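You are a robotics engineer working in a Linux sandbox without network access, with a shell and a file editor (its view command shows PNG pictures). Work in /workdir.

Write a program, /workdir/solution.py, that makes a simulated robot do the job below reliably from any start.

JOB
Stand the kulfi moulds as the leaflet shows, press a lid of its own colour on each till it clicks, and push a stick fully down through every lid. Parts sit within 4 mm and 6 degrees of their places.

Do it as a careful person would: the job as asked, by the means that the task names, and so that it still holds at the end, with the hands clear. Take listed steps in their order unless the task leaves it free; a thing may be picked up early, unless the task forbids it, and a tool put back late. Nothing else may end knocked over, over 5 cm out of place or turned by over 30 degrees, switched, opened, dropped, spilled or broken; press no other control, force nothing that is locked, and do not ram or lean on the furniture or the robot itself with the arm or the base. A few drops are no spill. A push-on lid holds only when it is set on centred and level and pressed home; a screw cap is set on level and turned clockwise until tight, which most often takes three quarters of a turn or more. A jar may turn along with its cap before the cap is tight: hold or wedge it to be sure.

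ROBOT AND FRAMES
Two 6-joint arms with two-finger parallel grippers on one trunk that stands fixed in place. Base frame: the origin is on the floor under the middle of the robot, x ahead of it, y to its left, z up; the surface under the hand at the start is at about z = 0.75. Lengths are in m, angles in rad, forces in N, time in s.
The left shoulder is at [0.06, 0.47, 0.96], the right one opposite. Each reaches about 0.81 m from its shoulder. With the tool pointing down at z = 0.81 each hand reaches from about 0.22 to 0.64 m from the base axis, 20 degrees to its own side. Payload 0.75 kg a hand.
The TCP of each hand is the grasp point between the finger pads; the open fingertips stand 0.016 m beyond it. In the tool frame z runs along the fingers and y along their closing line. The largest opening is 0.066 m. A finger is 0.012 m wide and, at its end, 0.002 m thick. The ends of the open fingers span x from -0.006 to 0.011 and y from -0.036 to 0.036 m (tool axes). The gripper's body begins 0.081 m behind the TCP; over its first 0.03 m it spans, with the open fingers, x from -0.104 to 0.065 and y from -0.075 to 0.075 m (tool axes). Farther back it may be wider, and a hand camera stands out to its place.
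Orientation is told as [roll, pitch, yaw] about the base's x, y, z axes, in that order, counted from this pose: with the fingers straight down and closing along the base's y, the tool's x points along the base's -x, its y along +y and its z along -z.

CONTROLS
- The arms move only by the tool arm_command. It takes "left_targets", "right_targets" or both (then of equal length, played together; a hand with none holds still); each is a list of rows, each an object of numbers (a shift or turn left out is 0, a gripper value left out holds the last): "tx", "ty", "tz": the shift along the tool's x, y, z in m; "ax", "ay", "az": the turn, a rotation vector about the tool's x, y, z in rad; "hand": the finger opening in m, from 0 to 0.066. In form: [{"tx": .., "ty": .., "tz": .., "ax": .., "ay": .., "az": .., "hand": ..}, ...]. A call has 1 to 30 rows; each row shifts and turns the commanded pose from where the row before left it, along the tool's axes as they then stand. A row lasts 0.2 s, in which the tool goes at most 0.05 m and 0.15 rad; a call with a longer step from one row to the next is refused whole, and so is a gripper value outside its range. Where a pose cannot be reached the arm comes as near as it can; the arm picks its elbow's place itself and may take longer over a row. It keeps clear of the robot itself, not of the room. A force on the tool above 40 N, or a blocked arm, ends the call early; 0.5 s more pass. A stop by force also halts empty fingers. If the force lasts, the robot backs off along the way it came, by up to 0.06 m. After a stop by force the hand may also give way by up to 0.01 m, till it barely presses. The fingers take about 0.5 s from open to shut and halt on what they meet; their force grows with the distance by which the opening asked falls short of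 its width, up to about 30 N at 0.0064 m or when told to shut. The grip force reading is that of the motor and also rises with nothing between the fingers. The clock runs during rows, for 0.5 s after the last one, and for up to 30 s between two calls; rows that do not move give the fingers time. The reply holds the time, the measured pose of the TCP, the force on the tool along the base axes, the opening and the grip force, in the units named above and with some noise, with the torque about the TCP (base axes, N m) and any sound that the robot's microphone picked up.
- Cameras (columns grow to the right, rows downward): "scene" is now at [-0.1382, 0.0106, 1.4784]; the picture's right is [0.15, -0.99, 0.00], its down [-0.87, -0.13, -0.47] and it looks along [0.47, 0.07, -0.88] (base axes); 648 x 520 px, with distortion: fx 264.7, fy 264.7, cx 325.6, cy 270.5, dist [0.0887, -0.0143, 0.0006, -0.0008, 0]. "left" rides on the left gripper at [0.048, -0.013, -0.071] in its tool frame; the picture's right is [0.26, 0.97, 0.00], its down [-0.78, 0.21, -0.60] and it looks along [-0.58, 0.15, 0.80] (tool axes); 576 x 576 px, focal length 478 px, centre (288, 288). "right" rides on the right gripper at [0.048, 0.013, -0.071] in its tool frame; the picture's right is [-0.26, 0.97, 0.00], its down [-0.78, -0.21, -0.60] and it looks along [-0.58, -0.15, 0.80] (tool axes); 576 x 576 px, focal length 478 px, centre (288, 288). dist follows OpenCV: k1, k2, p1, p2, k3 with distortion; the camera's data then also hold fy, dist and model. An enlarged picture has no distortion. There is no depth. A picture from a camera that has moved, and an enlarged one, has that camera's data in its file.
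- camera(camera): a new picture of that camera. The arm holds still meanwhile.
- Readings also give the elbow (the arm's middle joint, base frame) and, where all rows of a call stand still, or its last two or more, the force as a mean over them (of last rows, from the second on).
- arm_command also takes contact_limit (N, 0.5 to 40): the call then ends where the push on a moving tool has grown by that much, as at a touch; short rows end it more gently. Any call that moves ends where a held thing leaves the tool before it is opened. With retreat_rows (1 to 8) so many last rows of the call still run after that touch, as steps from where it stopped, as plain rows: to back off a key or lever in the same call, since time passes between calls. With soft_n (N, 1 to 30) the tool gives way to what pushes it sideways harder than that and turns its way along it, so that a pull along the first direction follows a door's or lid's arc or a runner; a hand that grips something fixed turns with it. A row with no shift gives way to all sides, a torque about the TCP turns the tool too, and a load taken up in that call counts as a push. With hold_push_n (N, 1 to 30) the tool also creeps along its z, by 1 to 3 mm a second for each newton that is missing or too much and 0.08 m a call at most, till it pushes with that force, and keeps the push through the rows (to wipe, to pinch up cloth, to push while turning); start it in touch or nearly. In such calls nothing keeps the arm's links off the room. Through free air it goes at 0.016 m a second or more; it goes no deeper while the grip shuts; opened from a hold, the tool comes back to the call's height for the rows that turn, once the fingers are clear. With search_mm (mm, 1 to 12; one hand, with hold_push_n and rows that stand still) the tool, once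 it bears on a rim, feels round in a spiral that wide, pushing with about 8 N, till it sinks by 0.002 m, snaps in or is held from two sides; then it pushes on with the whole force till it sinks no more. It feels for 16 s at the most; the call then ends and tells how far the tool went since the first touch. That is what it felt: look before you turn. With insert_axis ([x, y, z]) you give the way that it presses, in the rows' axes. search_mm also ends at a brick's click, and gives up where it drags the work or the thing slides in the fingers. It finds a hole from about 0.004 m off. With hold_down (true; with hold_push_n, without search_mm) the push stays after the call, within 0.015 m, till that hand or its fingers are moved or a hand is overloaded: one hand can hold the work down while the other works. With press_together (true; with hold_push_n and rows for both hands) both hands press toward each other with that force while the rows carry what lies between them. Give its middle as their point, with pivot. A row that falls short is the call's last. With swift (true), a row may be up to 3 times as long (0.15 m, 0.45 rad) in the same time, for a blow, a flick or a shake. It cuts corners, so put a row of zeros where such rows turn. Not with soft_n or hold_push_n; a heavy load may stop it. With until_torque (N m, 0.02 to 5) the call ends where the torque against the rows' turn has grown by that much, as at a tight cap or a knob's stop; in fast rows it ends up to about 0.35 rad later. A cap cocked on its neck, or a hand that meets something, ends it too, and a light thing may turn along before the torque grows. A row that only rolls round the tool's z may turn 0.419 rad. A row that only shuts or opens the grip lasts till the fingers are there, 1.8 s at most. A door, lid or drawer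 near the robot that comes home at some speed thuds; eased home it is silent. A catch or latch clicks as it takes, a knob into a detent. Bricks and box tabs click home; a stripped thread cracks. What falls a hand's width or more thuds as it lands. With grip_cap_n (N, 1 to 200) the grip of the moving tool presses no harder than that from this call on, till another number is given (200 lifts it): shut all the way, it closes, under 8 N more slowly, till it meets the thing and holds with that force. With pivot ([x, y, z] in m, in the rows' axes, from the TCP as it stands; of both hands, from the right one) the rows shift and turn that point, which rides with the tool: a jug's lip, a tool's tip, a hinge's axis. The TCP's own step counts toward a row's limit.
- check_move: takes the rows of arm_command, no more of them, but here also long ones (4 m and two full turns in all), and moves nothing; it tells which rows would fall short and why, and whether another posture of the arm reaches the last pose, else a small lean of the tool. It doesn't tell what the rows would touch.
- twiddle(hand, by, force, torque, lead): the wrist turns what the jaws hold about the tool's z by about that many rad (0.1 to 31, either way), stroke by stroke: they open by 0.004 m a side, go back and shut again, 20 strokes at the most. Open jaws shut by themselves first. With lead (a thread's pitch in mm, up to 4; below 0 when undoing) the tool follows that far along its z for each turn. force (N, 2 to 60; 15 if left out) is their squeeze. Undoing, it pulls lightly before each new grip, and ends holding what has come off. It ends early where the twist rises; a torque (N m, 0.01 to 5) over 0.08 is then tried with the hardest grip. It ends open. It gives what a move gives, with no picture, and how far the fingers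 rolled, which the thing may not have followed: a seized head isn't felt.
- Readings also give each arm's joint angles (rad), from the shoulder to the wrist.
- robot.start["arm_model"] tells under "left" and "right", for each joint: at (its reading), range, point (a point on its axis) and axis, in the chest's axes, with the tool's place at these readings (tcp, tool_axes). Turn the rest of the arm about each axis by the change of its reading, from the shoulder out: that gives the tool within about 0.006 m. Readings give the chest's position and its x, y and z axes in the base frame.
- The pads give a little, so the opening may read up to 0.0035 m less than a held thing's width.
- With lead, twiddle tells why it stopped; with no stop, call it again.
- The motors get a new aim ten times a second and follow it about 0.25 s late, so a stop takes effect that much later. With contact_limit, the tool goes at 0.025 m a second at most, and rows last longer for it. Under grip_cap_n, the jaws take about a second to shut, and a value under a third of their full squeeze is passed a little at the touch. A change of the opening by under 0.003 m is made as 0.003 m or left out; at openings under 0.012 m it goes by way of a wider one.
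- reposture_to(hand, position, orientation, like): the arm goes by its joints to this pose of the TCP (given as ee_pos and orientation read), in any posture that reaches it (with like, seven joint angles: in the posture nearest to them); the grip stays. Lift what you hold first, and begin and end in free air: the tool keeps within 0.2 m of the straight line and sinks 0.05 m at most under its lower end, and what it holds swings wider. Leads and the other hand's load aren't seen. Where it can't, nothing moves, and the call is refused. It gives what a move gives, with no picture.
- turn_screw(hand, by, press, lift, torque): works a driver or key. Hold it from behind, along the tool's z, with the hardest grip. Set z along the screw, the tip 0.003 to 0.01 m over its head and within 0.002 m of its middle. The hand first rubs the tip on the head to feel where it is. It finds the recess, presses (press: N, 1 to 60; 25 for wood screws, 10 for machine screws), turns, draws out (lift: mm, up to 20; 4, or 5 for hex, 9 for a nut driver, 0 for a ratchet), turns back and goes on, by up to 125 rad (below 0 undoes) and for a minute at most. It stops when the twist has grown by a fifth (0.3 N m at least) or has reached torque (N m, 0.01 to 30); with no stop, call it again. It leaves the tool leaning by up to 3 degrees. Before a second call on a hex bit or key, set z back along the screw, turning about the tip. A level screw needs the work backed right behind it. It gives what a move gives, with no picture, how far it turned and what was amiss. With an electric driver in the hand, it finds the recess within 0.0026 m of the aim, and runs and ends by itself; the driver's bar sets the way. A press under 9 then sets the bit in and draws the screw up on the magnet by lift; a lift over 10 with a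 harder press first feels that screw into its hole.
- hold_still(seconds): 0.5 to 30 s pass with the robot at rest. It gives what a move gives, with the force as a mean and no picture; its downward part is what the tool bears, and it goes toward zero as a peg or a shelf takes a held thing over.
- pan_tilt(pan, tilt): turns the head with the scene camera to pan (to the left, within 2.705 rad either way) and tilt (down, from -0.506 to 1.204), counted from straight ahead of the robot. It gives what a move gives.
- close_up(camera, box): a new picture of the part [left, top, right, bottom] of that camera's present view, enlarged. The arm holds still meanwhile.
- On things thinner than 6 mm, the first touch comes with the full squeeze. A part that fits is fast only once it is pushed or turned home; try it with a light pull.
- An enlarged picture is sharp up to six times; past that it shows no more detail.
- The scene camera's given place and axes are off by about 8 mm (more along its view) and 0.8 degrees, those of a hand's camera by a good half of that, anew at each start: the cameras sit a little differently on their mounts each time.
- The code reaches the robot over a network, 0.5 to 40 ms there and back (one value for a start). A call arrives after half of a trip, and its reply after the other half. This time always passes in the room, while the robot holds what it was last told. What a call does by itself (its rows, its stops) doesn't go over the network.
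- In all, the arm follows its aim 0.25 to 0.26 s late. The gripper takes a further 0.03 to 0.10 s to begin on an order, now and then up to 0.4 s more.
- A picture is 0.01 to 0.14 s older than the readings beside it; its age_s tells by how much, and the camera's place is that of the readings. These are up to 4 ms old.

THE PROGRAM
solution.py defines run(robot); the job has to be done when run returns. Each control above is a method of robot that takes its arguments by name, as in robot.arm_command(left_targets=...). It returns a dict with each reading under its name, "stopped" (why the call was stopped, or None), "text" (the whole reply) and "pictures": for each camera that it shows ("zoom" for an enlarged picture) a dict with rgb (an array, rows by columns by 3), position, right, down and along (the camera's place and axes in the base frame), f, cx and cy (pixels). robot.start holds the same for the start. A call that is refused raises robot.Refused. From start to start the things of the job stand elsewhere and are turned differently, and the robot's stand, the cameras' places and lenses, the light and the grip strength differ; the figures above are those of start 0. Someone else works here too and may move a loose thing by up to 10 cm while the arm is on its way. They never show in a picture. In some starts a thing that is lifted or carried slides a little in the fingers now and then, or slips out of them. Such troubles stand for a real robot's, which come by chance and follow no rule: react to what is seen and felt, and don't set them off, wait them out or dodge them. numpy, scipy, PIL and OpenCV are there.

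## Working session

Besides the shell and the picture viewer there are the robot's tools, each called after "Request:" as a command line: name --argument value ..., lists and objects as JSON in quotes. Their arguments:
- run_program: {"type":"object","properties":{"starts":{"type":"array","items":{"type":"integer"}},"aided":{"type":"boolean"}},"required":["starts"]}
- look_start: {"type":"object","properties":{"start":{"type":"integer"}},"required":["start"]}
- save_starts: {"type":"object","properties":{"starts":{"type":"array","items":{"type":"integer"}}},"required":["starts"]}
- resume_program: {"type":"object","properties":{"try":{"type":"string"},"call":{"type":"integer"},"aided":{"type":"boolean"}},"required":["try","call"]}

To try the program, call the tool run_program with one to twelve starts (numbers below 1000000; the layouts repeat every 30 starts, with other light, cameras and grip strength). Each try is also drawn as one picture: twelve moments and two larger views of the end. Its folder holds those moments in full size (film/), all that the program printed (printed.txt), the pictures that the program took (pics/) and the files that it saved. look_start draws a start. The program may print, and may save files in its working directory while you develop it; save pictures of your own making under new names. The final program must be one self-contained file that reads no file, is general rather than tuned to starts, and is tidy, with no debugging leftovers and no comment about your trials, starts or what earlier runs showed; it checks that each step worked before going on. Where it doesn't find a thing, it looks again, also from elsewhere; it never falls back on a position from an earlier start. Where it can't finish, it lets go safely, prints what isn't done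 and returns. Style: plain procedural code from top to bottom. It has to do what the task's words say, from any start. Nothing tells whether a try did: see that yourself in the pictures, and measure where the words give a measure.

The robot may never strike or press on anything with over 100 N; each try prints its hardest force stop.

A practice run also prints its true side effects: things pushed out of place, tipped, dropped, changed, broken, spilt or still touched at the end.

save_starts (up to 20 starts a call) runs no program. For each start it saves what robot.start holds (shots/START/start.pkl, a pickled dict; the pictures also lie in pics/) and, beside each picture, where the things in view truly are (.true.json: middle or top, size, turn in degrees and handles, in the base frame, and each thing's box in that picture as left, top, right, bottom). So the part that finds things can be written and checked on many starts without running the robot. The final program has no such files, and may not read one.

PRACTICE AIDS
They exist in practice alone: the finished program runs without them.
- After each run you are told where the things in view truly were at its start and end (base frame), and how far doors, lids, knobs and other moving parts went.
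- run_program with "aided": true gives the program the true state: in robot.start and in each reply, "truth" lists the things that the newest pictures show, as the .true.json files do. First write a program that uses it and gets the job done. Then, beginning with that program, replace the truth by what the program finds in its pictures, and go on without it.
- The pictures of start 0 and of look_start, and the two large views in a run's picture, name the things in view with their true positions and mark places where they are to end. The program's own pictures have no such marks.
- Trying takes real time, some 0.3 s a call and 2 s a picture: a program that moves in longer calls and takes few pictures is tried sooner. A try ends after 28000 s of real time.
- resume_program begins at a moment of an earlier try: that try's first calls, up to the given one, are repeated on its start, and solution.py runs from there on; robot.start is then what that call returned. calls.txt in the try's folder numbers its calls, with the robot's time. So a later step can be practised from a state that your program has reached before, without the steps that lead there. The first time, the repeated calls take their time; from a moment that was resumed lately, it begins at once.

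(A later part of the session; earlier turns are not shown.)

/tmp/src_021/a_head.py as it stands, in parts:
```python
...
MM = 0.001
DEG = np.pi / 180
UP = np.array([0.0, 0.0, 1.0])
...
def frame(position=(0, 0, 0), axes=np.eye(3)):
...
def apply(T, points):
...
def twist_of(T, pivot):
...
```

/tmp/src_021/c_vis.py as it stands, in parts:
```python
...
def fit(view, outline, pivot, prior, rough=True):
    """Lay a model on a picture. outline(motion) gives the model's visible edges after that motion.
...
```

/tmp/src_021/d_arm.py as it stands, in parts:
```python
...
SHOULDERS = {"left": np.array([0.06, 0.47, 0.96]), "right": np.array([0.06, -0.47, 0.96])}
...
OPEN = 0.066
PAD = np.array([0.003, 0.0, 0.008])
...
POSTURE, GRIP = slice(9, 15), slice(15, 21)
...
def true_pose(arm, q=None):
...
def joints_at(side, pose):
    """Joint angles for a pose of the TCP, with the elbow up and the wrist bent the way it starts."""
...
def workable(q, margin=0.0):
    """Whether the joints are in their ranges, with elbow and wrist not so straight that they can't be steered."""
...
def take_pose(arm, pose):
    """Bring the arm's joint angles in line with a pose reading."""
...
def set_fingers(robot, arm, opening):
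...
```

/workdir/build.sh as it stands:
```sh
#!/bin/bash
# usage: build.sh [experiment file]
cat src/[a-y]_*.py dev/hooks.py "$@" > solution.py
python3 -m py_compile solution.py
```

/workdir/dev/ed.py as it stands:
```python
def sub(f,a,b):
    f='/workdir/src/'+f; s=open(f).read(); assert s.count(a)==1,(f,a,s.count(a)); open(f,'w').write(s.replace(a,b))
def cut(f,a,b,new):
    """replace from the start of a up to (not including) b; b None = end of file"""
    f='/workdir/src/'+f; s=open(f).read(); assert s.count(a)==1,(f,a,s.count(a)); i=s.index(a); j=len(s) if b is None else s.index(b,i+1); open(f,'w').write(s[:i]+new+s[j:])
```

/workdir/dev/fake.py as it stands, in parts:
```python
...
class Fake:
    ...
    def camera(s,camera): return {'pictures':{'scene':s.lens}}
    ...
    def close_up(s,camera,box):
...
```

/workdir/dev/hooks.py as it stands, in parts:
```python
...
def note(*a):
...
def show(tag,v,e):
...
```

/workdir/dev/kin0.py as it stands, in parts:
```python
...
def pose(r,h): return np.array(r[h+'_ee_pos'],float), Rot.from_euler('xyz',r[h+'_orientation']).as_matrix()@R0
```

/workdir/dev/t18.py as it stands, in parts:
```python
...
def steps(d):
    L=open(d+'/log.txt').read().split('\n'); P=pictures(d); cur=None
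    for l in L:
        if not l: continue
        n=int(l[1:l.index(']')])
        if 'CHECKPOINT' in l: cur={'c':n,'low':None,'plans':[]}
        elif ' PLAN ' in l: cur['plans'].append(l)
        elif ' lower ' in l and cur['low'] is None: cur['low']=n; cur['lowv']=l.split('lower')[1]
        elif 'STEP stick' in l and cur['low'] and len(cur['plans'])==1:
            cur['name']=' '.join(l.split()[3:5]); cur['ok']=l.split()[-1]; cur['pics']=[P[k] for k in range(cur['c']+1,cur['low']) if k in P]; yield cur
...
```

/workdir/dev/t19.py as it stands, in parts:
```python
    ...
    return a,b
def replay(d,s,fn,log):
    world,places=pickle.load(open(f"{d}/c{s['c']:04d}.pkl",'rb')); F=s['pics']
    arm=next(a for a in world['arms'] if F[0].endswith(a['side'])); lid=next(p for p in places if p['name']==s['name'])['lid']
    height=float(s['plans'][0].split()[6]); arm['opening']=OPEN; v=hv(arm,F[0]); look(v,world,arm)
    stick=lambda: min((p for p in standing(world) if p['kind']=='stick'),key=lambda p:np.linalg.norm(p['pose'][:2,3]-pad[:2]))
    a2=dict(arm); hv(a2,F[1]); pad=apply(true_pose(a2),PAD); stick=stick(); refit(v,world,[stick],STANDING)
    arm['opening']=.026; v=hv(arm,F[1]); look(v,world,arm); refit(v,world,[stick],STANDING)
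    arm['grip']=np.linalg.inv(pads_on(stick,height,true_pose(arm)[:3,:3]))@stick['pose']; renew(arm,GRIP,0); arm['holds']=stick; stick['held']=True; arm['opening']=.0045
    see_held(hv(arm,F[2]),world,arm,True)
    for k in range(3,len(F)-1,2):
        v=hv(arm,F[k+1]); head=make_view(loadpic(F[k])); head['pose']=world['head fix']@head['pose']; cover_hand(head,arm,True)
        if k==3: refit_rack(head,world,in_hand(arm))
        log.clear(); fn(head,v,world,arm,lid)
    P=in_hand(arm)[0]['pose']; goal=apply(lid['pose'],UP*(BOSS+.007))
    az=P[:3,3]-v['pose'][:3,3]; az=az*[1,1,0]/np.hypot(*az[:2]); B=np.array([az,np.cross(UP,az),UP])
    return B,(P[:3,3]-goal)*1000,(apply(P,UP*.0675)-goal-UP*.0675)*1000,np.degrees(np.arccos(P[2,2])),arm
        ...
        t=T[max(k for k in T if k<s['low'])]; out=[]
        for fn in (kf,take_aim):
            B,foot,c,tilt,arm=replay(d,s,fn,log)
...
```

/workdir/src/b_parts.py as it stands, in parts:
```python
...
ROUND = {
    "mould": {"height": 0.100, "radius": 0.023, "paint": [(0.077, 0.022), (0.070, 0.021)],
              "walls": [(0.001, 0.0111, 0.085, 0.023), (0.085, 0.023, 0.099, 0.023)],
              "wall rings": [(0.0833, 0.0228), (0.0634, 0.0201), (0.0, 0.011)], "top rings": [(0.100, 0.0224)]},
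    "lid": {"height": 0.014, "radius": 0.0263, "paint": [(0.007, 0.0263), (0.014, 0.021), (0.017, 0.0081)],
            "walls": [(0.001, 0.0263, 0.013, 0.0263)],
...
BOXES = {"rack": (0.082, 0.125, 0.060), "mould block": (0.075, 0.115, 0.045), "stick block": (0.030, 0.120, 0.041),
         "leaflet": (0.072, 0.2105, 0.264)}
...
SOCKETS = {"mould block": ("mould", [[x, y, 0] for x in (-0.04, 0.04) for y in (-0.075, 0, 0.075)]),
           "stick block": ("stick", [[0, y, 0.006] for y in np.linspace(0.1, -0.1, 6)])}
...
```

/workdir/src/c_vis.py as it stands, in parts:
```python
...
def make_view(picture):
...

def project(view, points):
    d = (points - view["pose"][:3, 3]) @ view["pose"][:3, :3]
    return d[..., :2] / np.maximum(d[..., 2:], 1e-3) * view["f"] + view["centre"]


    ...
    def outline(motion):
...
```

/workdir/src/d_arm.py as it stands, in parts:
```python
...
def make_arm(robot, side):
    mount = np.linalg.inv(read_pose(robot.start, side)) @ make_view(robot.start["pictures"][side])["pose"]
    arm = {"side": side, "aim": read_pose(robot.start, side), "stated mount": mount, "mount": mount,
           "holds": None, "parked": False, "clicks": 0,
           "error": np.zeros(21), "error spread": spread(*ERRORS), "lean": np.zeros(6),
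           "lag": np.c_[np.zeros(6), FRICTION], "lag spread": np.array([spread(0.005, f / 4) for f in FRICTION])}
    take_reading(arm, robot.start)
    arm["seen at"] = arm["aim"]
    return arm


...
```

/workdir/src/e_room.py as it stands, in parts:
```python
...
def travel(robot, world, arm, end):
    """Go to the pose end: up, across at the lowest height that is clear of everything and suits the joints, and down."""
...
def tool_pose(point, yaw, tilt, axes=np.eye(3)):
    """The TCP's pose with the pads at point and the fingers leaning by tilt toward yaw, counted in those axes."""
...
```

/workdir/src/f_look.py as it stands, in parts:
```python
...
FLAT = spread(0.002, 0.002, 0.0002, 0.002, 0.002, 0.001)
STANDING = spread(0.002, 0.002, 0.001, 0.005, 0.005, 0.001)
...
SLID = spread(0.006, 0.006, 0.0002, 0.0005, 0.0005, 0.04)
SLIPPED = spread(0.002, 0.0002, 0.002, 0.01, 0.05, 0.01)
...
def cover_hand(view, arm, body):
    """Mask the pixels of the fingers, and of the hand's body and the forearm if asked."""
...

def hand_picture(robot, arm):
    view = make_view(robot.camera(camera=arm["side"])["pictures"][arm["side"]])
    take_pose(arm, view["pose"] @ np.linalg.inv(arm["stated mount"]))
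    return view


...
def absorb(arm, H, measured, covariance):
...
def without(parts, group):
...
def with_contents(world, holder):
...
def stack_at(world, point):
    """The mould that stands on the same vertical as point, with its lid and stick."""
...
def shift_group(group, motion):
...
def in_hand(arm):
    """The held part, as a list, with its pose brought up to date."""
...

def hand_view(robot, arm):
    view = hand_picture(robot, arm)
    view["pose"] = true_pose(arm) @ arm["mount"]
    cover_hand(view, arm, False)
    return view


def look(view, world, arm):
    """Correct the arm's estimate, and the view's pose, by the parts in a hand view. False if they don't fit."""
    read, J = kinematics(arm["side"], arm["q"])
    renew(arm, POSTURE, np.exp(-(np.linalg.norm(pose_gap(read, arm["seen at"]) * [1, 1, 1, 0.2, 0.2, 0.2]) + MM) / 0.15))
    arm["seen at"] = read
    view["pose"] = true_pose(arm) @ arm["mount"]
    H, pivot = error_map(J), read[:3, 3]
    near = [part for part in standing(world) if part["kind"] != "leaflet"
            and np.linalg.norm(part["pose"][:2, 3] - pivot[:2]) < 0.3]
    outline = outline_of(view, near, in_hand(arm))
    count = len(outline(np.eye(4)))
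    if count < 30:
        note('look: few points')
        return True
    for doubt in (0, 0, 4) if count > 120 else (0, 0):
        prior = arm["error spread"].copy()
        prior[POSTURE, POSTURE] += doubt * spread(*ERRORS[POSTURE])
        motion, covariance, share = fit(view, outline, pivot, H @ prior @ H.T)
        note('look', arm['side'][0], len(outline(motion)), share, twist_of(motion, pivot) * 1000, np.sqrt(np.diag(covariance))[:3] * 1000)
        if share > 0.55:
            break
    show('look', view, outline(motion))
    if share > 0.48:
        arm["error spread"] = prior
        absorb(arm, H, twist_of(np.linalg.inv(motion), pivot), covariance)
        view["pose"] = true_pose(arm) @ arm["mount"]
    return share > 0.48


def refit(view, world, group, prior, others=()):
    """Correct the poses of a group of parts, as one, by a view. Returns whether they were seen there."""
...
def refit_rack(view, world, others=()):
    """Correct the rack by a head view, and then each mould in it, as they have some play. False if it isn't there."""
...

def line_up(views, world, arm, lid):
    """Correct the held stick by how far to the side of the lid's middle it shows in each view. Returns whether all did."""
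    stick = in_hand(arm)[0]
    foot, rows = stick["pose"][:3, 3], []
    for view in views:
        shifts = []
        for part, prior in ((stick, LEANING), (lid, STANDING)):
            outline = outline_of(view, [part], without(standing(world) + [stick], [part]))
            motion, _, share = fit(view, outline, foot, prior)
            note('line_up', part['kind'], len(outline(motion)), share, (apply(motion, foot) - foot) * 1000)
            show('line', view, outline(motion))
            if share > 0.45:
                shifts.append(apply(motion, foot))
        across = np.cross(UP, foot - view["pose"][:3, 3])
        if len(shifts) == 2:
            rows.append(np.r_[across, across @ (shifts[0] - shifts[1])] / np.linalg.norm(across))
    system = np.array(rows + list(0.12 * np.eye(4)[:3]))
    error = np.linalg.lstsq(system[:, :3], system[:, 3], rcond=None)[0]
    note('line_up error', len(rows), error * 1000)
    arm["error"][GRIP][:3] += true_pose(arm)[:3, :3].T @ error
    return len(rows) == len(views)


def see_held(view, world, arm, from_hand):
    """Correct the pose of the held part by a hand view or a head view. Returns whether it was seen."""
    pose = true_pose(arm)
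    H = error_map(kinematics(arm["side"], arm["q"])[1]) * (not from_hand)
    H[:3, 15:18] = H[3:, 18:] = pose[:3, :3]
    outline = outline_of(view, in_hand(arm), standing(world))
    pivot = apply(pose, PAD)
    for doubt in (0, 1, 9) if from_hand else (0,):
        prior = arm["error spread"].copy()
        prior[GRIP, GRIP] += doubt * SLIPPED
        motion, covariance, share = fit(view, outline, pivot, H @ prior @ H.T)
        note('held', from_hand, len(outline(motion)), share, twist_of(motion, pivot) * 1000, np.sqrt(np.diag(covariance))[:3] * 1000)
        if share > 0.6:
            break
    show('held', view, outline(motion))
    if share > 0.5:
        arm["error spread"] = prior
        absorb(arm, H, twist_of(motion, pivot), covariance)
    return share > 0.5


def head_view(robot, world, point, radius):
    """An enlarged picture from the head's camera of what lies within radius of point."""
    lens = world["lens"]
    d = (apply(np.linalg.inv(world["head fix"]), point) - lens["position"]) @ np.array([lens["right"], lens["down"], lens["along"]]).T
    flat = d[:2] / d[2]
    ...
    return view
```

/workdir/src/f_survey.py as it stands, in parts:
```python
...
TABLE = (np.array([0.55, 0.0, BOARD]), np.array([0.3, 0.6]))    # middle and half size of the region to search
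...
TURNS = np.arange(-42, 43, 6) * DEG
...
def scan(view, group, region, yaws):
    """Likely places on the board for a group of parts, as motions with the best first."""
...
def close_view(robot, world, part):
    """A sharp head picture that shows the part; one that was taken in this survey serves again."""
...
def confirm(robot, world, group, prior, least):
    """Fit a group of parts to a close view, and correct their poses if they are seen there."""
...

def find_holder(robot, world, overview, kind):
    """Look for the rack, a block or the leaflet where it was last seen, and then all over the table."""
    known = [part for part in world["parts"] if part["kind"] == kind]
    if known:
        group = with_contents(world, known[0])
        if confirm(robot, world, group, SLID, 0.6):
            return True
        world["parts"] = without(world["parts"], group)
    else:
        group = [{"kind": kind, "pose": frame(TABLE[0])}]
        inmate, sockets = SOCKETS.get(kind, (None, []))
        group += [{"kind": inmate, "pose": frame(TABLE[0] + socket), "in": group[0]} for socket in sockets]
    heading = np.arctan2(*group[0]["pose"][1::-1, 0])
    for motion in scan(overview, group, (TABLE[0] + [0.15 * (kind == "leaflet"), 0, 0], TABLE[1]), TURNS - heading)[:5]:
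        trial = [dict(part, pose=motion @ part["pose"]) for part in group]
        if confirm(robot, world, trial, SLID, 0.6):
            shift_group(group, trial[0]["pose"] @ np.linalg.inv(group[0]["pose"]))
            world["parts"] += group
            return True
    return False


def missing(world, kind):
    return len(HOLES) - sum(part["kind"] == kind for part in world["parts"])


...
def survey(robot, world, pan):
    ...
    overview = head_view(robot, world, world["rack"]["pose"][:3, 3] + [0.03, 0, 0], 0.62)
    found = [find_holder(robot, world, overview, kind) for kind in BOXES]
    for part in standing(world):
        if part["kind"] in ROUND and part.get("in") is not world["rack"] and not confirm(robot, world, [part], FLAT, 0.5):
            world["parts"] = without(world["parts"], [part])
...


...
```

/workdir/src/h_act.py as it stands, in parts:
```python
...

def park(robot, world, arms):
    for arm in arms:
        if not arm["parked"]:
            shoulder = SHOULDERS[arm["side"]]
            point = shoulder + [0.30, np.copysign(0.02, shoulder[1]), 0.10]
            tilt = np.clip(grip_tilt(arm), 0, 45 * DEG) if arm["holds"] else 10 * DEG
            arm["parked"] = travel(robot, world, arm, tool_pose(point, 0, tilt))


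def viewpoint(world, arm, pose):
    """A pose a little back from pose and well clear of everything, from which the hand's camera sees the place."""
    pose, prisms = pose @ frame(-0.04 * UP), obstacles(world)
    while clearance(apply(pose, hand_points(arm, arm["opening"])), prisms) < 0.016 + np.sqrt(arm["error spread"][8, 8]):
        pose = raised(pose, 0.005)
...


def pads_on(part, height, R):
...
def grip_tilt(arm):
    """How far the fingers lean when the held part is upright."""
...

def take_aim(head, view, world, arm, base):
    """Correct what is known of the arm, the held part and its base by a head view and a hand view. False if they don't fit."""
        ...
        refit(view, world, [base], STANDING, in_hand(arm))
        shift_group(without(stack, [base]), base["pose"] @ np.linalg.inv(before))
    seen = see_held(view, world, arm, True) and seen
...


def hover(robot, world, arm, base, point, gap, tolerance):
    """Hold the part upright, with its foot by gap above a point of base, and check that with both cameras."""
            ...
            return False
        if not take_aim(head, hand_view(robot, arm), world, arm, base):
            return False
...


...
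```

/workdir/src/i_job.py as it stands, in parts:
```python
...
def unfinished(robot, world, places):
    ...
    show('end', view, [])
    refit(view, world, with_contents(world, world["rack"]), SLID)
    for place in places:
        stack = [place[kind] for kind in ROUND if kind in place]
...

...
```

View /workdir/pics/m1.png

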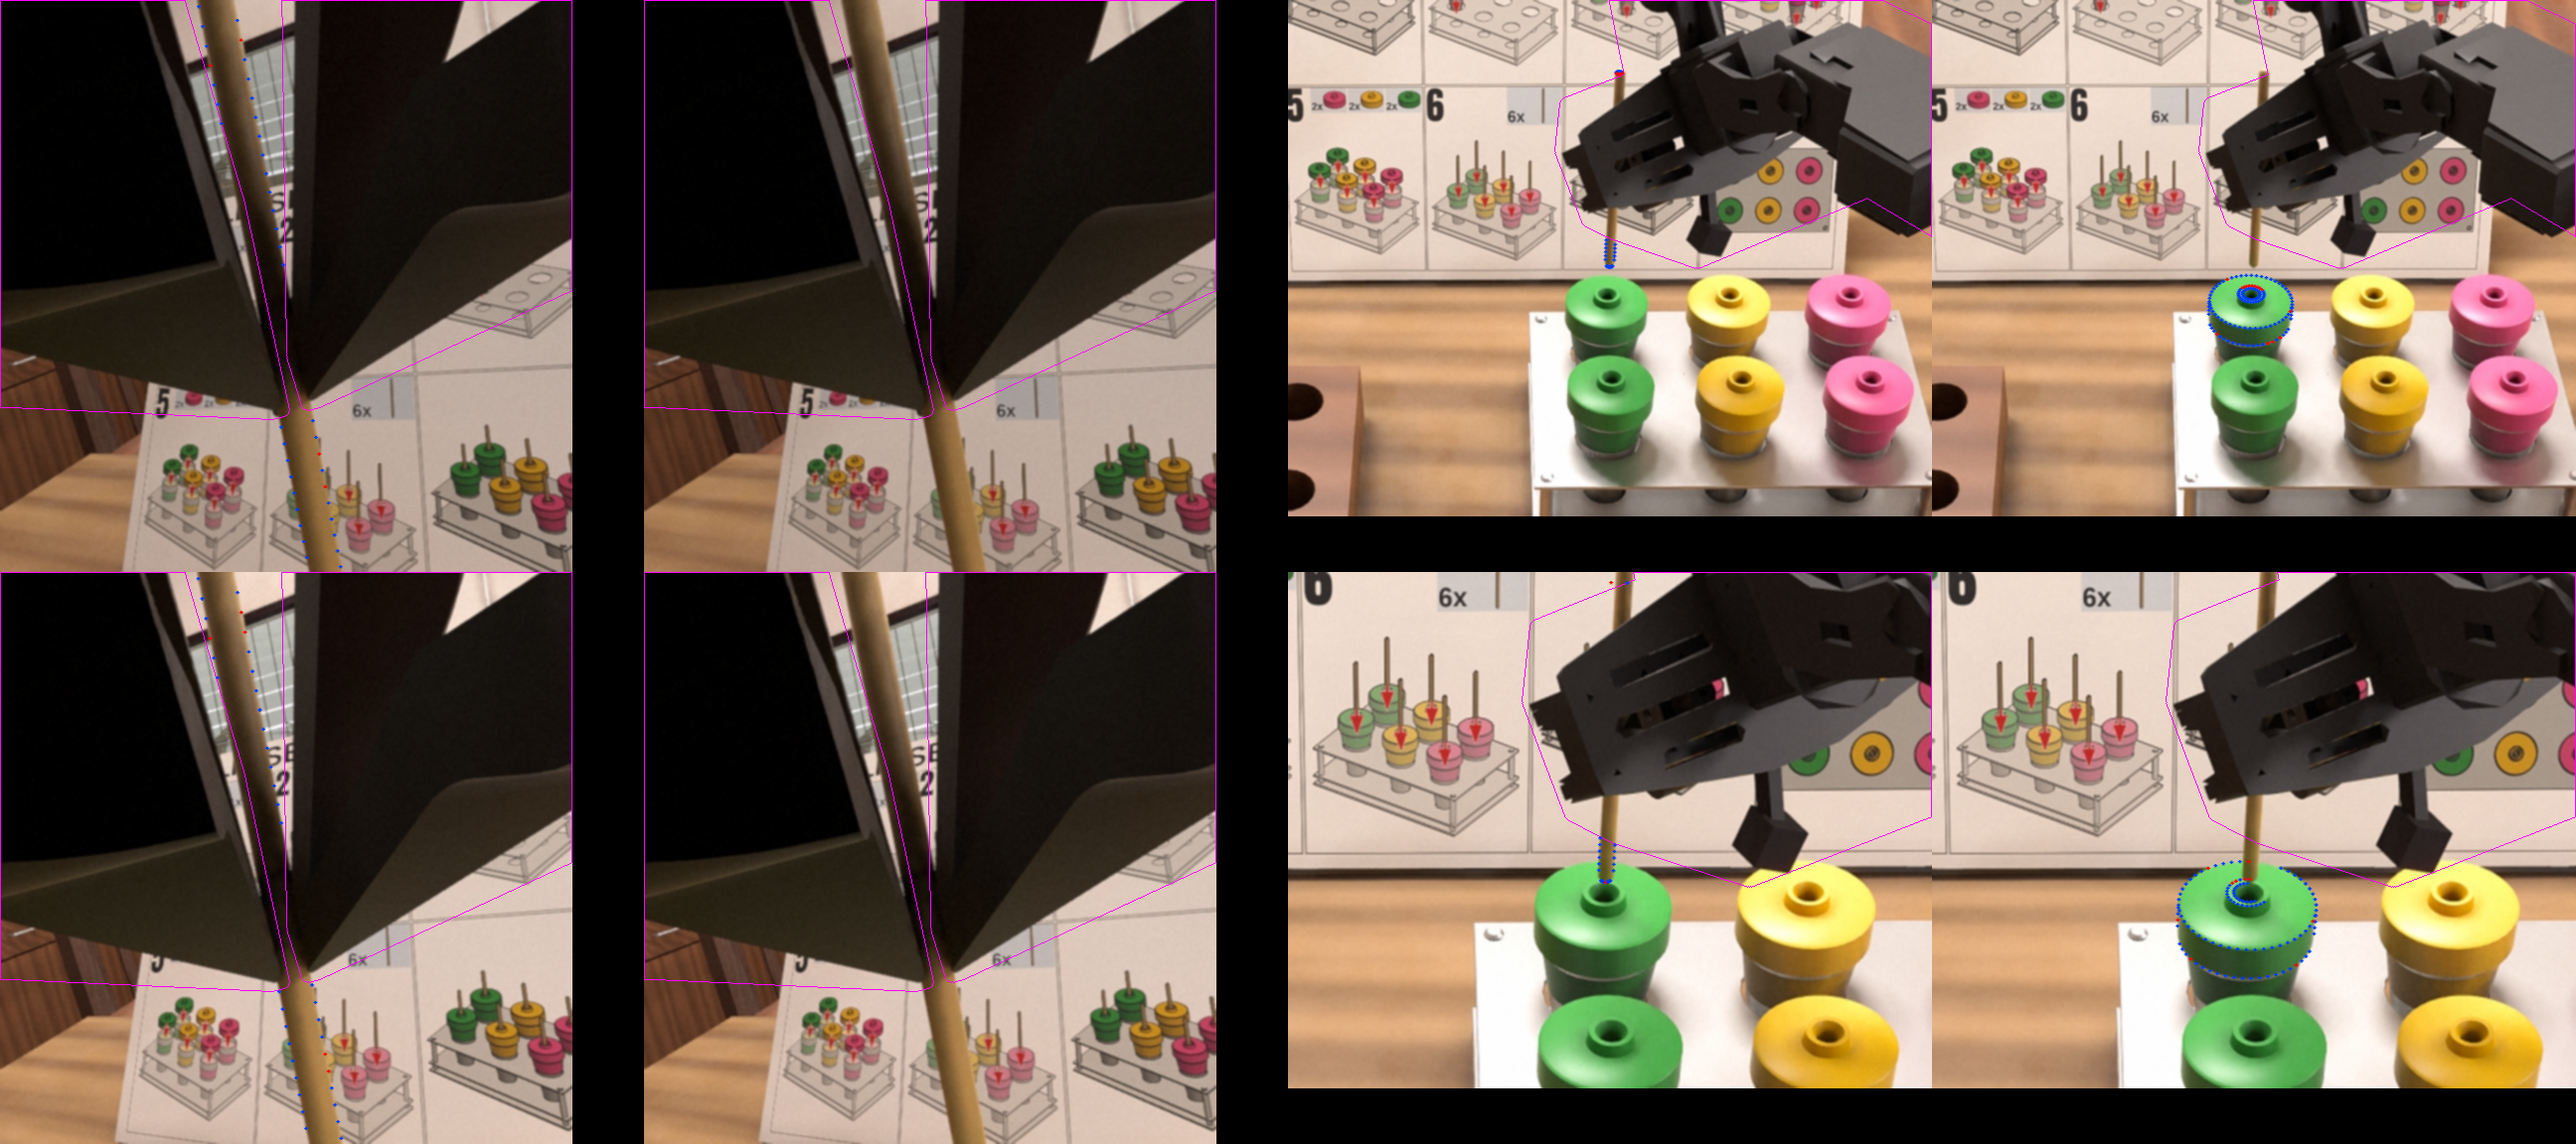

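```bash
cd /workdir/dev && python3 - <<'E'
from ed import *
cut('f_look.py','def line_up','def see_held','')
cut('f_look.py','    for doubt in (0, 1, 9) if from_hand','def head_view','''    for doubt in (0, 1, 9) if from_hand else (0, 1, 4):
        prior = arm["error spread"].copy()
        prior[GRIP, GRIP] += doubt * SLIPPED
        motion, covariance, share = fit(view, outline, pivot, H @ prior @ H.T)
        note('held', from_hand, len(outline(motion)), share, twist_of(motion, pivot) * 1000, np.sqrt(np.diag(covariance))[:3] * 1000)
        if share > best[0] + 0.08 * bool(doubt):
            best = (share, prior, motion, covariance)
        if share > 0.8:
            break
    share, prior, motion, covariance = best
    if share > 0.5:
        show('held', view, outline(motion))
        arm["error spread"] = prior
        absorb(arm, H, twist_of(motion, pivot), covariance)
    return share > 0.5


''')
sub('f_look.py','''    pivot = apply(pose, PAD)
    for doubt''','''    pivot, best = apply(pose, PAD), (0, None, None, None)
    for doubt''')
cut('h_act.py','        shift_group(without(stack, [base])','def hover','''        motion = base["pose"] @ np.linalg.inv(before)
        shift_group(without(stack, [base]) + [head], motion)
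    seen = see_held(view, world, arm, True) and seen
    return see_held(head, world, arm, False) or seen


''')
s=open('t19.py').read()
s=s.replace('def replay(d,s,fn,log):','def replay(d,s,fn,log,real=False):')
s=s.replace("stick=stick(); refit","stick=stick(); old=dict(stick,pose=frame(s['shift'])@stick['pose']); refit")
s=s.replace("pads_on(stick,height,true_pose","pads_on(old if real else stick,height,true_pose")
s=s.replace("for fn in (kf,take_aim):","for real in (False,True):").replace("replay(d,s,fn,log)\n","replay(d,s,take_aim,log,real)\n")
open('t19.py','w').write(s)
s=open('t18.py').read()
s=s.replace("'plans':[]}","'plans':[],'shift':np.zeros(3),'held':False}\n        elif ' held ' in l and cur: cur['held']=True\n        elif cur and not cur['held'] and (' refit stick' in l or ' settle ' in l): cur['shift']+=np.array(re.findall(r'\\[([^\\]]*)\\]',l)[1].split()[:3],float)/1000")
open('t18.py','w').write(s)
E
(python3 t19.py ../runs/023_start{90,91,94,98} > /tmp/a.txt 2>&1 &) ; python3 t19.py ../runs/023_start{99,100,101} > /tmp/b.txt 2>&1; sleep 10; cat /tmp/a.txt /tmp/b.txt
```

```text
t90 391 l 20 T true  3.1  2.7 t2 [c-err -2.2 -1.4  0.2 foot  3.3  0.9 t2.1|0.7 1.0 1.0] [c-err -1.9 -1.3  0.3 foot  3.3  0.9 t1.8|0.7 1.0 1.0]
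t90 423 l 28 F true  3.8  0.8 t1 [c-err -3.1 -0.4  0.4 foot  3.8 -0.6 t2.7|0.9 0.8] [c-err -1.2 -0.3  0.8 foot  3.5 -0.6 t1.2|0.9 1.0]
t91 405 r 20 F true  2.2 -0.1 t2 [c-err  0.4  0.5 -0.1 foot  4.3  0.4 t1.4|0.9 0.9] [c-err  0.8  0.4  0.0 foot  4.1  0.3 t0.9|0.9 0.9]
t91 464 r 20 F true  5.9  0.3 t3 [c-err -3.5  0.5 -0.8 foot  7.6  0.4 t4.4|0.9 0.7 0.8 0.7] [c-err -2.2  0.4 -0.1 foot  7.3  0.5 t3.0|0.9 0.9]
t94 481 l 41 T true  1.0  0.3 t2 [c-err -1.0 -0.1 -1.2 foot -0.1  0.4 t0.2|1.0 1.0] [c-err -0.2  0.0 -1.0 foot -0.3  0.3 t0.9|1.0 1.0]
t94 524 r 35 T true  3.6  0.1 t3 [c-err -1.6 -0.6 -1.1 foot  0.7 -0.6 t1.0|0.9 0.8] [c-err  0.3 -0.5 -0.9 foot  0.7 -0.7 t2.7|0.9 0.8 0.9]
t94 574 r 40 T true  4.0 -2.8 t1 [c-err -4.9  3.5  2.3 foot  0.2 -0.4 t1.3|1.0 1.0] [c-err -3.0  2.7  2.1 foot  0.4 -0.6 t0.7|1.0 1.0]
t94 613 r 19 F true  2.7 -1.4 t2 [c-err -0.7  0.1 -0.1 foot  4.5 -0.8 t2.1|1.0 0.9] [c-err  0.1 -0.1 -0.1 foot  4.3 -0.9 t1.4|1.0 0.9]
t94 827 r 20 T true  0.4 -1.4 t1 [c-err  0.7  1.0  3.6 foot  1.7 -0.9 t0.6|0.9 0.6 0.7 0.7] [c-err  0.9  1.0  3.9 foot  1.3 -0.7 t0.2|0.9 0.6 0.8 0.8]
t94 884 r 20 T true  4.5 -0.2 t1 [c-err -1.9  0.7  0.7 foot  2.8 -0.0 t0.5|0.8 0.9 0.9] [c-err -1.3  0.3  0.6 foot  2.8 -0.2 t0.4|0.8 0.9 0.8]
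t98 502 r 58 T true  2.3 -1.2 t1 [c-err -2.4  0.4  0.2 foot  0.0 -0.4 t0.3|1.0 1.0] [c-err -0.8 -0.5 -0.7 foot  1.8 -1.2 t0.4|1.0 1.0]
t98 545 r 41 T true  1.5  1.9 t2 [c-err -0.2 -2.5 -2.6 foot  1.9 -0.5 t0.5|1.0 0.9] [c-err  0.9 -2.1 -1.9 foot  1.3 -0.3 t0.9|0.9 0.9]
t98 592 r 45 T true  1.8 -0.6 t1 [c-err -1.8  1.1  1.7 foot  0.2  0.6 t0.2|1.0 1.0] [c-err -0.7  0.6  0.9 foot  1.0  0.1 t0.1|1.0 1.0]
t98 631 r 27 T true  3.5 -0.2 t2 [c-err -1.0  1.1  1.7 foot  0.8  0.3 t1.6|1.0 0.8] [c-err -0.8  1.0  1.6 foot  0.8  0.2 t1.7|1.0 0.8]
t98 695 r 35 T true  2.0 -2.9 t2 [c-err -1.9  3.3  1.8 foot -0.1  0.0 t0.4|1.0 1.0] [c-err -1.5  3.3  2.2 foot -0.6  0.3 t0.9|1.0 1.0]
t98 742 r 20 F true  5.4 -0.2 t1 [c-err  1.3 -0.7 -1.2 foot  5.8 -0.4 t0.9|1.0 0.9] [c-err  1.6 -0.7 -1.4 foot  6.0 -0.5 t1.0|1.0 0.7 0.7 0.8]
t99 538 r 48 T true  0.7 -0.6 t0 [c-err -0.4  0.5  0.4 foot  0.2 -0.2 t0.2|1.0 1.0] [c-err -0.7 -0.2 -0.4 foot  1.1 -0.7 t0.9|1.0 1.0]
t99 574 r 28 T true  2.5 -0.1 t2 [c-err -1.0  0.1 -0.0 foot  0.6  0.0 t0.7|1.0 0.9] [c-err -0.6  0.1  0.1 foot  0.6  0.0 t1.1|1.0 0.9]
t99 619 r 36 T true  1.7 -0.9 t1 [c-err -1.2  1.1  1.2 foot -0.1 -0.0 t0.6|0.9 1.0] [c-err -0.1  0.4 -0.0 foot  1.2 -0.8 t0.4|0.8 1.0]
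t99 653 r 20 F true  3.0 -1.5 t0 [c-err -1.2  1.3 -0.1 foot  2.2 -0.4 t0.4|1.0 0.9] [c-err -1.1  1.3 -0.2 foot  2.2 -0.4 t0.3|1.0 0.8]
t99 740 r 27 T true  0.5 -0.1 t0 [c-err -0.6  0.5  0.5 foot  0.6  0.6 t0.6|1.0 0.9] [c-err -0.3  0.3  0.4 foot  0.7  0.5 t0.5|1.0 0.9]
t99 776 r 20 T true  3.0 -0.3 t1 [c-err -1.1  0.7  0.3 foot  1.6  0.3 t0.3|0.9 0.9] [c-err -1.2  1.0  0.3 foot  1.5  0.3 t0.5|0.9 1.0]
100 493 l 55 T true -0.0  0.1 t0 [c-err -0.3 -0.1 -0.1 foot -0.4  0.2 t0.2|0.9 1.0] [c-err -0.6 -0.3  0.2 foot -0.7  0.1 t0.2|1.0 1.0]
100 538 r 51 T true  2.6 -1.5 t0 [c-err -1.7  0.4  1.2 foot  1.0 -1.0 t0.3|1.0 1.0] [c-err -1.7  0.4  1.2 foot  1.0 -1.0 t0.2|1.0 1.0]
100 580 r 53 T true -0.4 -0.6 t0 [c-err  0.6 -0.2 -0.4 foot  0.1 -0.4 t0.4|1.0 1.0] [c-err  0.8 -0.4 -0.5 foot  0.3 -0.5 t0.4|1.0 1.0]
100 614 r 35 F true  7.5 -2.9 t2 [c-err -4.3  2.0  2.0 foot  1.5 -0.7 t1.5|1.0 0.7 1.0] [c-err -4.2  1.8  1.7 foot  1.6 -0.8 t1.5|1.0 1.0]
100 705 r 40 T true  1.6 -1.6 t0 [c-err -0.9  1.4  1.7 foot  0.4 -0.2 t0.3|1.0 1.0] [c-err -1.3  1.6  1.6 foot  0.5 -0.2 t0.2|1.0 1.0]
100 740 r 28 T true  4.4 -2.9 t2 [c-err  0.2  1.1  0.1 foot  1.9 -1.7 t2.3|1.0 0.5 1.0] [c-err  0.2  1.1  0.1 foot  2.0 -1.7 t2.2|1.0 0.5 0.9]
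101 468 r 28 T true  0.6  0.5 t2 [c-err -0.9 -0.1  0.0 foot  2.9 -0.2 t2.7|1.0 1.0] [c-err -0.3 -0.1  0.2 foot  2.7 -0.2 t2.1|1.0 0.9]
101 515 r 20 T true  4.1  0.8 t0 [c-err -0.8 -0.1  0.6 foot  3.6  0.3 t0.4|1.0 0.6 1.0] [c-err -0.7 -0.2  0.5 foot  3.6  0.3 t0.3|1.0 0.6 1.0]
101 550 r 20 T true  4.6  0.1 t1 [c-err -1.3  0.5  0.7 foot  4.8 -0.1 t1.4|1.0 0.9] [c-err -0.8  0.4  0.9 foot  4.5  0.0 t0.7|0.8 1.0]
101 585 r 20 T true  4.0  0.6 t2 [c-err -1.0  0.4  0.3 foot  0.7  0.3 t2.0|0.8 0.3 0.8] [c-err -0.8  0.3  0.2 foot  0.7  0.3 t2.2|0.8 0.5 0.8]
101 649 r 20 F true  7.3 -0.5 t0 [c-err -3.3  1.3 -0.9 foot  5.9  0.7 t1.6|1.0 0.9] [c-err -3.4  1.3 -0.9 foot  5.9  0.7 t1.8|1.0 0.9]
```

```bash
cd /workdir && cat runs/023_start94/pics/005_scene.json; echo; cat runs/023_start94/pics/007_zoom.json; echo; cat runs/023_start94/pics/000_left.json; echo; cat dev/resume.py; grep -n "camera(\|close_up(" src/*.py | cut -c1-140
```

```text
{"position": [-0.122, 0.0, 1.4958], "right": [0.0006, -1.0, 0.0], "down": [-0.7525, -0.0004, -0.6585], "along": [0.6585, 0.0004, -0.7525], "f": 256.6, "cx": 325.6, "cy": 270.5, "fy": 256.6, "dist": [0.0887, -0.0143, 0.0006, -0.0008, 0], "model": "radial", "age_s": 0.051}
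{"position": [-0.122, 0.0, 1.4958], "right": [0.0006, -1.0, 0.0], "down": [-0.7525, -0.0004, -0.6586], "along": [0.6586, 0.0004, -0.7525], "f": 1610.7, "cx": 262.2, "cy": 353.2, "age_s": 0.028}
{"position": [0.3816, 0.268, 1.0901], "right": [-0.2533, 0.9673, 0.0126], "down": [0.7863, 0.1983, 0.5851], "along": [0.5635, 0.1582, -0.8109], "f": 478.4, "cx": 288.0, "cy": 288.0, "age_s": 0.038}
"""usage: resume.py runs/DIR CALL [extra.py] : build a solution.py that goes on from that checkpoint"""
import sys,base64,subprocess,zlib
blob=base64.b64encode(zlib.compress(open(f"{sys.argv[1]}/c{int(sys.argv[2]):04d}.pkl",'rb').read())).decode()
open('/tmp/res.py','w').write(f'''
import base64,zlib
def restore(robot):
    DBG['calls']={int(sys.argv[2])}; DBG['cap']=DBG['calls']+700
    world,places=pickle.loads(zlib.decompress(base64.b64decode("{blob}")))
    world["lens"], world["views"] = robot.camera(camera="scene")["pictures"]["scene"], []
    return world,places
def _run(robot):
    robot=Spy(robot); world,places=restore(robot)
    work(robot,world,places)
'''+''.join(open(f).read() for f in sys.argv[3:]))
subprocess.run(['./build.sh','/tmp/res.py'])
src/f_look.py:31:    view = make_view(robot.camera(camera=arm["side"])["pictures"][arm["side"]])
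src/f_look.py:188:    view = make_view(robot.close_up(camera="scene", box=box)["pictures"]["zoom"])
src/f_survey.py:192:    world["lens"], world["views"] = robot.camera(camera="scene")["pictures"]["scene"], []
```

```bash
cd /workdir/dev && python3 - <<'E'
from ed import *
sub('c_vis.py','''def project(view, points):''','''def lens_of(picture):
    return picture["f"], [picture["cx"], picture["cy"]], np.array(picture["rgb"].shape[1::-1]), picture.get("dist", (0, 0))[:2]


def box_around(lens, eye, point, radius):
    """The part of a camera's picture that shows what lies within radius of point; eye is the camera's pose."""
    (f, centre, size, (k1, k2)), d = lens, apply(np.linalg.inv(eye), point)
    flat = d[:2] / d[2]
    half = np.minimum(f * radius / abs(d[2]) * size / size[0], size / 2 - 1)
    middle = np.clip(flat * (1 + k1 * (flat @ flat) + k2 * (flat @ flat) ** 2) * f + centre, half, size - half)
    return [int(round(x)) for x in (*(middle - half), *(middle + half))]


def project(view, points):''')
sub('d_arm.py','''"holds": None, "parked": False''','''"lens": lens_of(robot.start["pictures"][side]), "holds": None, "parked": False''')
cut('f_look.py','def hand_picture','    take_pose(arm, view','''def hand_picture(robot, arm, box=None):
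    side = arm["side"]
    view = make_view(robot.close_up(camera=side, box=box)["pictures"]["zoom"] if box else robot.camera(camera=side)["pictures"][side])
''')
sub('f_look.py','''def hand_view(robot, arm):
    view = hand_picture(robot, arm)''','''def hand_view(robot, arm, box=None):
    view = hand_picture(robot, arm, box)''')
sub('f_look.py','def look(view, world, arm):','def look(view, world, arm, reach=0.3):')
sub('f_look.py','pivot[:2]) < 0.3]','pivot[:2]) < reach]')
s=open('../src/f_look.py').read().replace('share > 0.48','share > 0.45'); open('../src/f_look.py','w').write(s)
cut('f_look.py','    lens = world["lens"]',None,'''    box = box_around(world["lens"], world["head fix"] @ world["head"], point, radius)
    view = make_view(robot.close_up(camera="scene", box=box)["pictures"]["zoom"])
    view["pose"] = world["head fix"] @ view["pose"]
    return view


def side_views(robot, world, arm, point):
    """Enlarged pictures of point from the parked arm, if that can make out the things there."""
    views = []
    for other in without(world["arms"], [arm]):
        if other["parked"] and not other["holds"]:
            view = hand_view(robot, other, box_around(other["lens"], true_pose(other) @ other["mount"], point, 0.13))
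            cover_hand(view, arm, True)
            if look(view, world, other, 1.0):
                views.append(view)
    return views
''')
sub('f_survey.py','''    world["lens"], world["views"] = robot.camera(camera="scene")["pictures"]["scene"], []
''','''    picture = robot.camera(camera="scene")["pictures"]["scene"]
    world["lens"], world["head"], world["views"] = lens_of(picture), make_view(picture)["pose"], []
''')
cut('f_survey.py','def find_holder','def missing','''def find_holder(robot, world, overview, kind):
    """Look for the rack, a block or the leaflet where it was last seen, and then all over the table."""
    known, least = [part for part in world["parts"] if part["kind"] == kind], 0.48 if kind == "rack" else 0.6
    if known:
        group = with_contents(world, known[0])
        if confirm(robot, world, group, SLID, least):
            return True
        world["parts"] = without(world["parts"], group)
    else:
        group = [{"kind": kind, "pose": frame(TABLE[0])}]
        inmate, sockets = SOCKETS.get(kind, (None, []))
        group += [{"kind": inmate, "pose": frame(TABLE[0] + socket), "in": group[0]} for socket in sockets]
    heading, found = np.arctan2(*group[0]["pose"][1::-1, 0]), False
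    for motion in scan(overview, group, (TABLE[0] + [0.15 * (kind == "leaflet"), 0, 0], TABLE[1]), TURNS - heading)[:5]:
        trial = [dict(part, pose=motion @ part["pose"]) for part in group]
        found = confirm(robot, world, trial, SLID, least)
        if found:
            shift_group(group, trial[0]["pose"] @ np.linalg.inv(group[0]["pose"]))
            break
    if found or known:
        world["parts"] += group
    return found


''')
sub('f_survey.py','''    found = [find_holder(robot, world, overview, kind) for kind in BOXES]
''','''    found = [find_holder(robot, world, overview, kind) for kind in BOXES]
    refit_rack(close_view(robot, world, world["rack"]), world)
''')
cut('h_act.py','def park','def viewpoint','''def park(robot, world, arms):
    """Take the arms out of the way; an empty hand turns its camera toward the middle of the table."""
    for arm in arms:
        if not arm["parked"]:
            shoulder = SHOULDERS[arm["side"]]
            inward = -np.sign(shoulder[1])
            yaw, tilt = (0, np.clip(grip_tilt(arm), 0, 45 * DEG)) if arm["holds"] else (inward * 60 * DEG, 38 * DEG)
            arm["parked"] = travel(robot, world, arm, tool_pose(shoulder + [0.30, inward * 0.04, 0.10], yaw, tilt))
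            if not arm["holds"] and arm["opening"] < OPEN - 2 * MM:
                set_fingers(robot, arm, OPEN)


''')
cut('h_act.py','def take_aim','def hover','''def take_aim(far_views, view, world, arm, base):
    """Correct what is known of the arm, the held part and its base by views from afar and the hand's own view.

    Each far view moves along with the base, so that it shows the held part as against that. False if they don't fit.
    """
    seen = look(view, world, arm)
    if base["kind"] in ROUND:
        stack = stack_at(world, base["pose"][:3, 3])
        for k, each in enumerate(far_views + [view]):
            before, group = base["pose"], [base] if each is view else stack
            refit(each, world, group, STANDING if each is view else FLAT, in_hand(arm))
            shift_group(without(stack, group) + far_views[:k], base["pose"] @ np.linalg.inv(before))
    seen = see_held(view, world, arm, True) and seen
    return any([see_held(each, world, arm, False) for each in far_views]) or seen


''')
sub('h_act.py','''        if not take_aim(head, hand_view(robot, arm), world, arm, base):''','''        far_views = side_views(robot, world, arm, target + UP * 0.01) if arm["holds"]["kind"] == "stick" else []
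        if not take_aim(far_views + [head], hand_view(robot, arm), world, arm, base):''')
sub('i_job.py','''    refit(view, world, with_contents(world, world["rack"]), SLID)
''','''    refit(view, world, with_contents(world, world["rack"]), SLID)
''')
E
grep -n '"lens"\|head fix' ../src/*.py | cut -c1-160; cat fake.py | head -50; cat t10.py | head -40
python3 - <<'E'
from lib import *
for side in SHOULDERS:
    sh=SHOULDERS[side]; inward=-np.sign(sh[1])
    P=tool_pose(sh+[.3,inward*.04,.1],inward*60*DEG,38*DEG); q=joints_at(side,P); print(side,q,workable(q,.1),P[:3,3]-.2*P[:3,2])
    c=json.load(open(f'/workdir/start0/pics/000_{side}.json'))
    s=-inward
    M=frame([.048,-.013*s,-.071],np.array([[.26*s,.97,0],[-.78,.21*s,-.6],[-.58,.15*s,.8]]).T)
    for p in ([.42,-.28,.885],[.5,.08,.885],[.65,-.23,.885],[.65,.03,.885],[.42,.08,.885]):
        d=apply(np.linalg.inv(P@M),p); print('  ',p,d[:2]/d[2]*478+288,d[2])
E
```

```text
../src/d_arm.py:103:           "lens": lens_of(robot.start["pictures"][side]), "holds": None, "parked": False, "clicks": 0,
../src/f_look.py:180:    box = box_around(world["lens"], world["head fix"] @ world["head"], point, radius)
../src/f_look.py:182:    view["pose"] = world["head fix"] @ view["pose"]
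../src/f_look.py:191:            view = hand_view(robot, other, box_around(other["lens"], true_pose(other) @ other["mount"], point, 0.13))
../src/f_survey.py:87:            world["head fix"] = np.linalg.inv(twist(lever @ HEAD @ lever.T @ np.linalg.solve(prior, seen), pivot))
../src/f_survey.py:88:            rack["pose"] = world["head fix"] @ trial["pose"]
../src/f_survey.py:195:    world["lens"], world["head"], world["views"] = lens_of(picture), make_view(picture)["pose"], []
../src/i_job.py:157:    world = {"arms": [make_arm(robot, side) for side in SHOULDERS], "parts": [], "head fix": np.eye(4),
from lib import *
import lib
class Fake:
    def __init__(s,st,run='015'):
        d=f'/workdir/runs/{run}_start{st}/pics/'; s.lens=loadpic(d+'005_scene'); s.z=[loadpic(f[:-4]) for f in sorted(glob.glob(d+'*zoom.png'))]; s.n=0
    def camera(s,camera): return {'pictures':{'scene':s.lens}}
    def pan_tilt(s,**k): pass
    def close_up(s,camera,box):
        s.n+=1; L=s.lens; m=(np.array([box[0]+box[2],box[1]+box[3]])/2-[L['cx'],L['cy']])/L['f']; k1,k2=L['dist'][:2]; u=m.copy()
        for _ in range(9): u=m/(1+k1*(u@u)+k2*(u@u)**2)
        R=np.array([L['right'],L['down'],L['along']]).T; a=R@np.r_[u,1]; a/=np.linalg.norm(a); r=np.cross(R[:,1],a); r/=np.linalg.norm(r); R=np.c_[r,np.cross(a,r),a]
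        f=L['f']*648/(box[2]-box[0])*(1+u@u)**.75; yy,xx=np.mgrid[:520,:648]; D=np.dstack([(xx-323.5)/f,(yy-259.5)/f,np.ones(xx.shape)])@R.T
        out=np.zeros((520,648,3),np.uint8); best=np.zeros((520,648))
        for k,c in enumerate(s.z if f>900 else s.z[:1]):
            d=D@np.array([c['right'],c['down'],c['along']]).T; p=(d[...,:2]/d[...,2:]*c['f']+[c['cx']-.5,c['cy']-.5]).astype(np.float32)
            m=np.minimum(np.minimum(p[...,0],647-p[...,0]),np.minimum(p[...,1],519-p[...,1])); w=np.where(m>1,m+1000*(k>0),0); t=w>best
            out[t]=cv2.remap(c['rgb'],p,None,cv2.INTER_CUBIC)[t]; best[t]=w[t]
        return {'pictures':{'zoom':dict(rgb=out,position=L['position'],right=R[:,0],down=R[:,1],along=R[:,2],f=f,cx=324,cy=260)}}
def loud(on=True):
    def n(*a): print(*[np.round(x,1) if isinstance(x,np.ndarray) else round(float(x),2) if isinstance(x,float) else x for x in a])
    lib.note=n if on else (lambda *a:None)
from fake import *
log=[]
lib.note=lambda *a: log.append(a)
for s in (4,9,16,5,31,36):
    rb=Fake(s); W=true_world(s); t=time.time(); log.clear()
    world={'parts':[],'head fix':np.eye(4),'rack':None,'colours':None}
    ok=survey(rb,world,0); print(s,ok,world['colours'],rb.n,round(time.time()-t))
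    print('  ',' '.join(f"{a[1]:.0f}" for a in log if a[0]=='colour'))
    M=W[-1]['pose']@np.linalg.inv(world['rack']['pose']); out=[]
    for p in world['parts']:
        q=min((q for q in W if q['kind']==p['kind']),key=lambda q:np.linalg.norm(q['pose'][:3,3]-(M@p['pose'])[:3,3]))
        out.append(p['kind'][:2]+str(np.round(((M@p['pose'])[:3,3]-q['pose'][:3,3])*1000).astype(int)).replace(' ',',').replace(',,',',')+('' if p.get('colour')==q.get('colour') else 'COLOUR'))
    print('  ',[o for o in out if 'COL' in o])
import resource; print('maxrss MB',resource.getrusage(resource.RUSAGE_SELF).ru_maxrss/1024)
left [ 0.282  -1.7378  1.8583 -0.6636  1.3274  1.4539] True [0.2972 0.5389 1.2258]
   [0.42, -0.28, 0.885] [ 23.5665 231.5986] 0.7050192620149827
   [0.5, 0.08, 0.885] [193.342  192.8056] 0.4857151825915971
   [0.65, -0.23, 0.885] [176.4531 276.2238] 0.8076647522957847
   [0.65, 0.03, 0.885] [273.4533 251.5115] 0.6141443189536637
   [0.42, 0.08, 0.885] [118.5593 156.1605] 0.43706789277204583
right [-0.282  -1.7378  1.8583  0.6636  1.3274 -1.4539] True [ 0.2972 -0.5389  1.2258]
   [0.42, -0.28, 0.885] [328.3436  53.6387] 0.2882060209704142
   [0.5, 0.08, 0.885] [446.5978 224.6736] 0.6048046800329023
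   [0.65, -0.23, 0.885] [173.0246 218.5137] 0.46528244715203215
   [0.65, 0.03, 0.885] [329.9894 258.5029] 0.6588028804941531
   [0.42, 0.08, 0.885] [510.9601 198.6627] 0.5561573902133511
```

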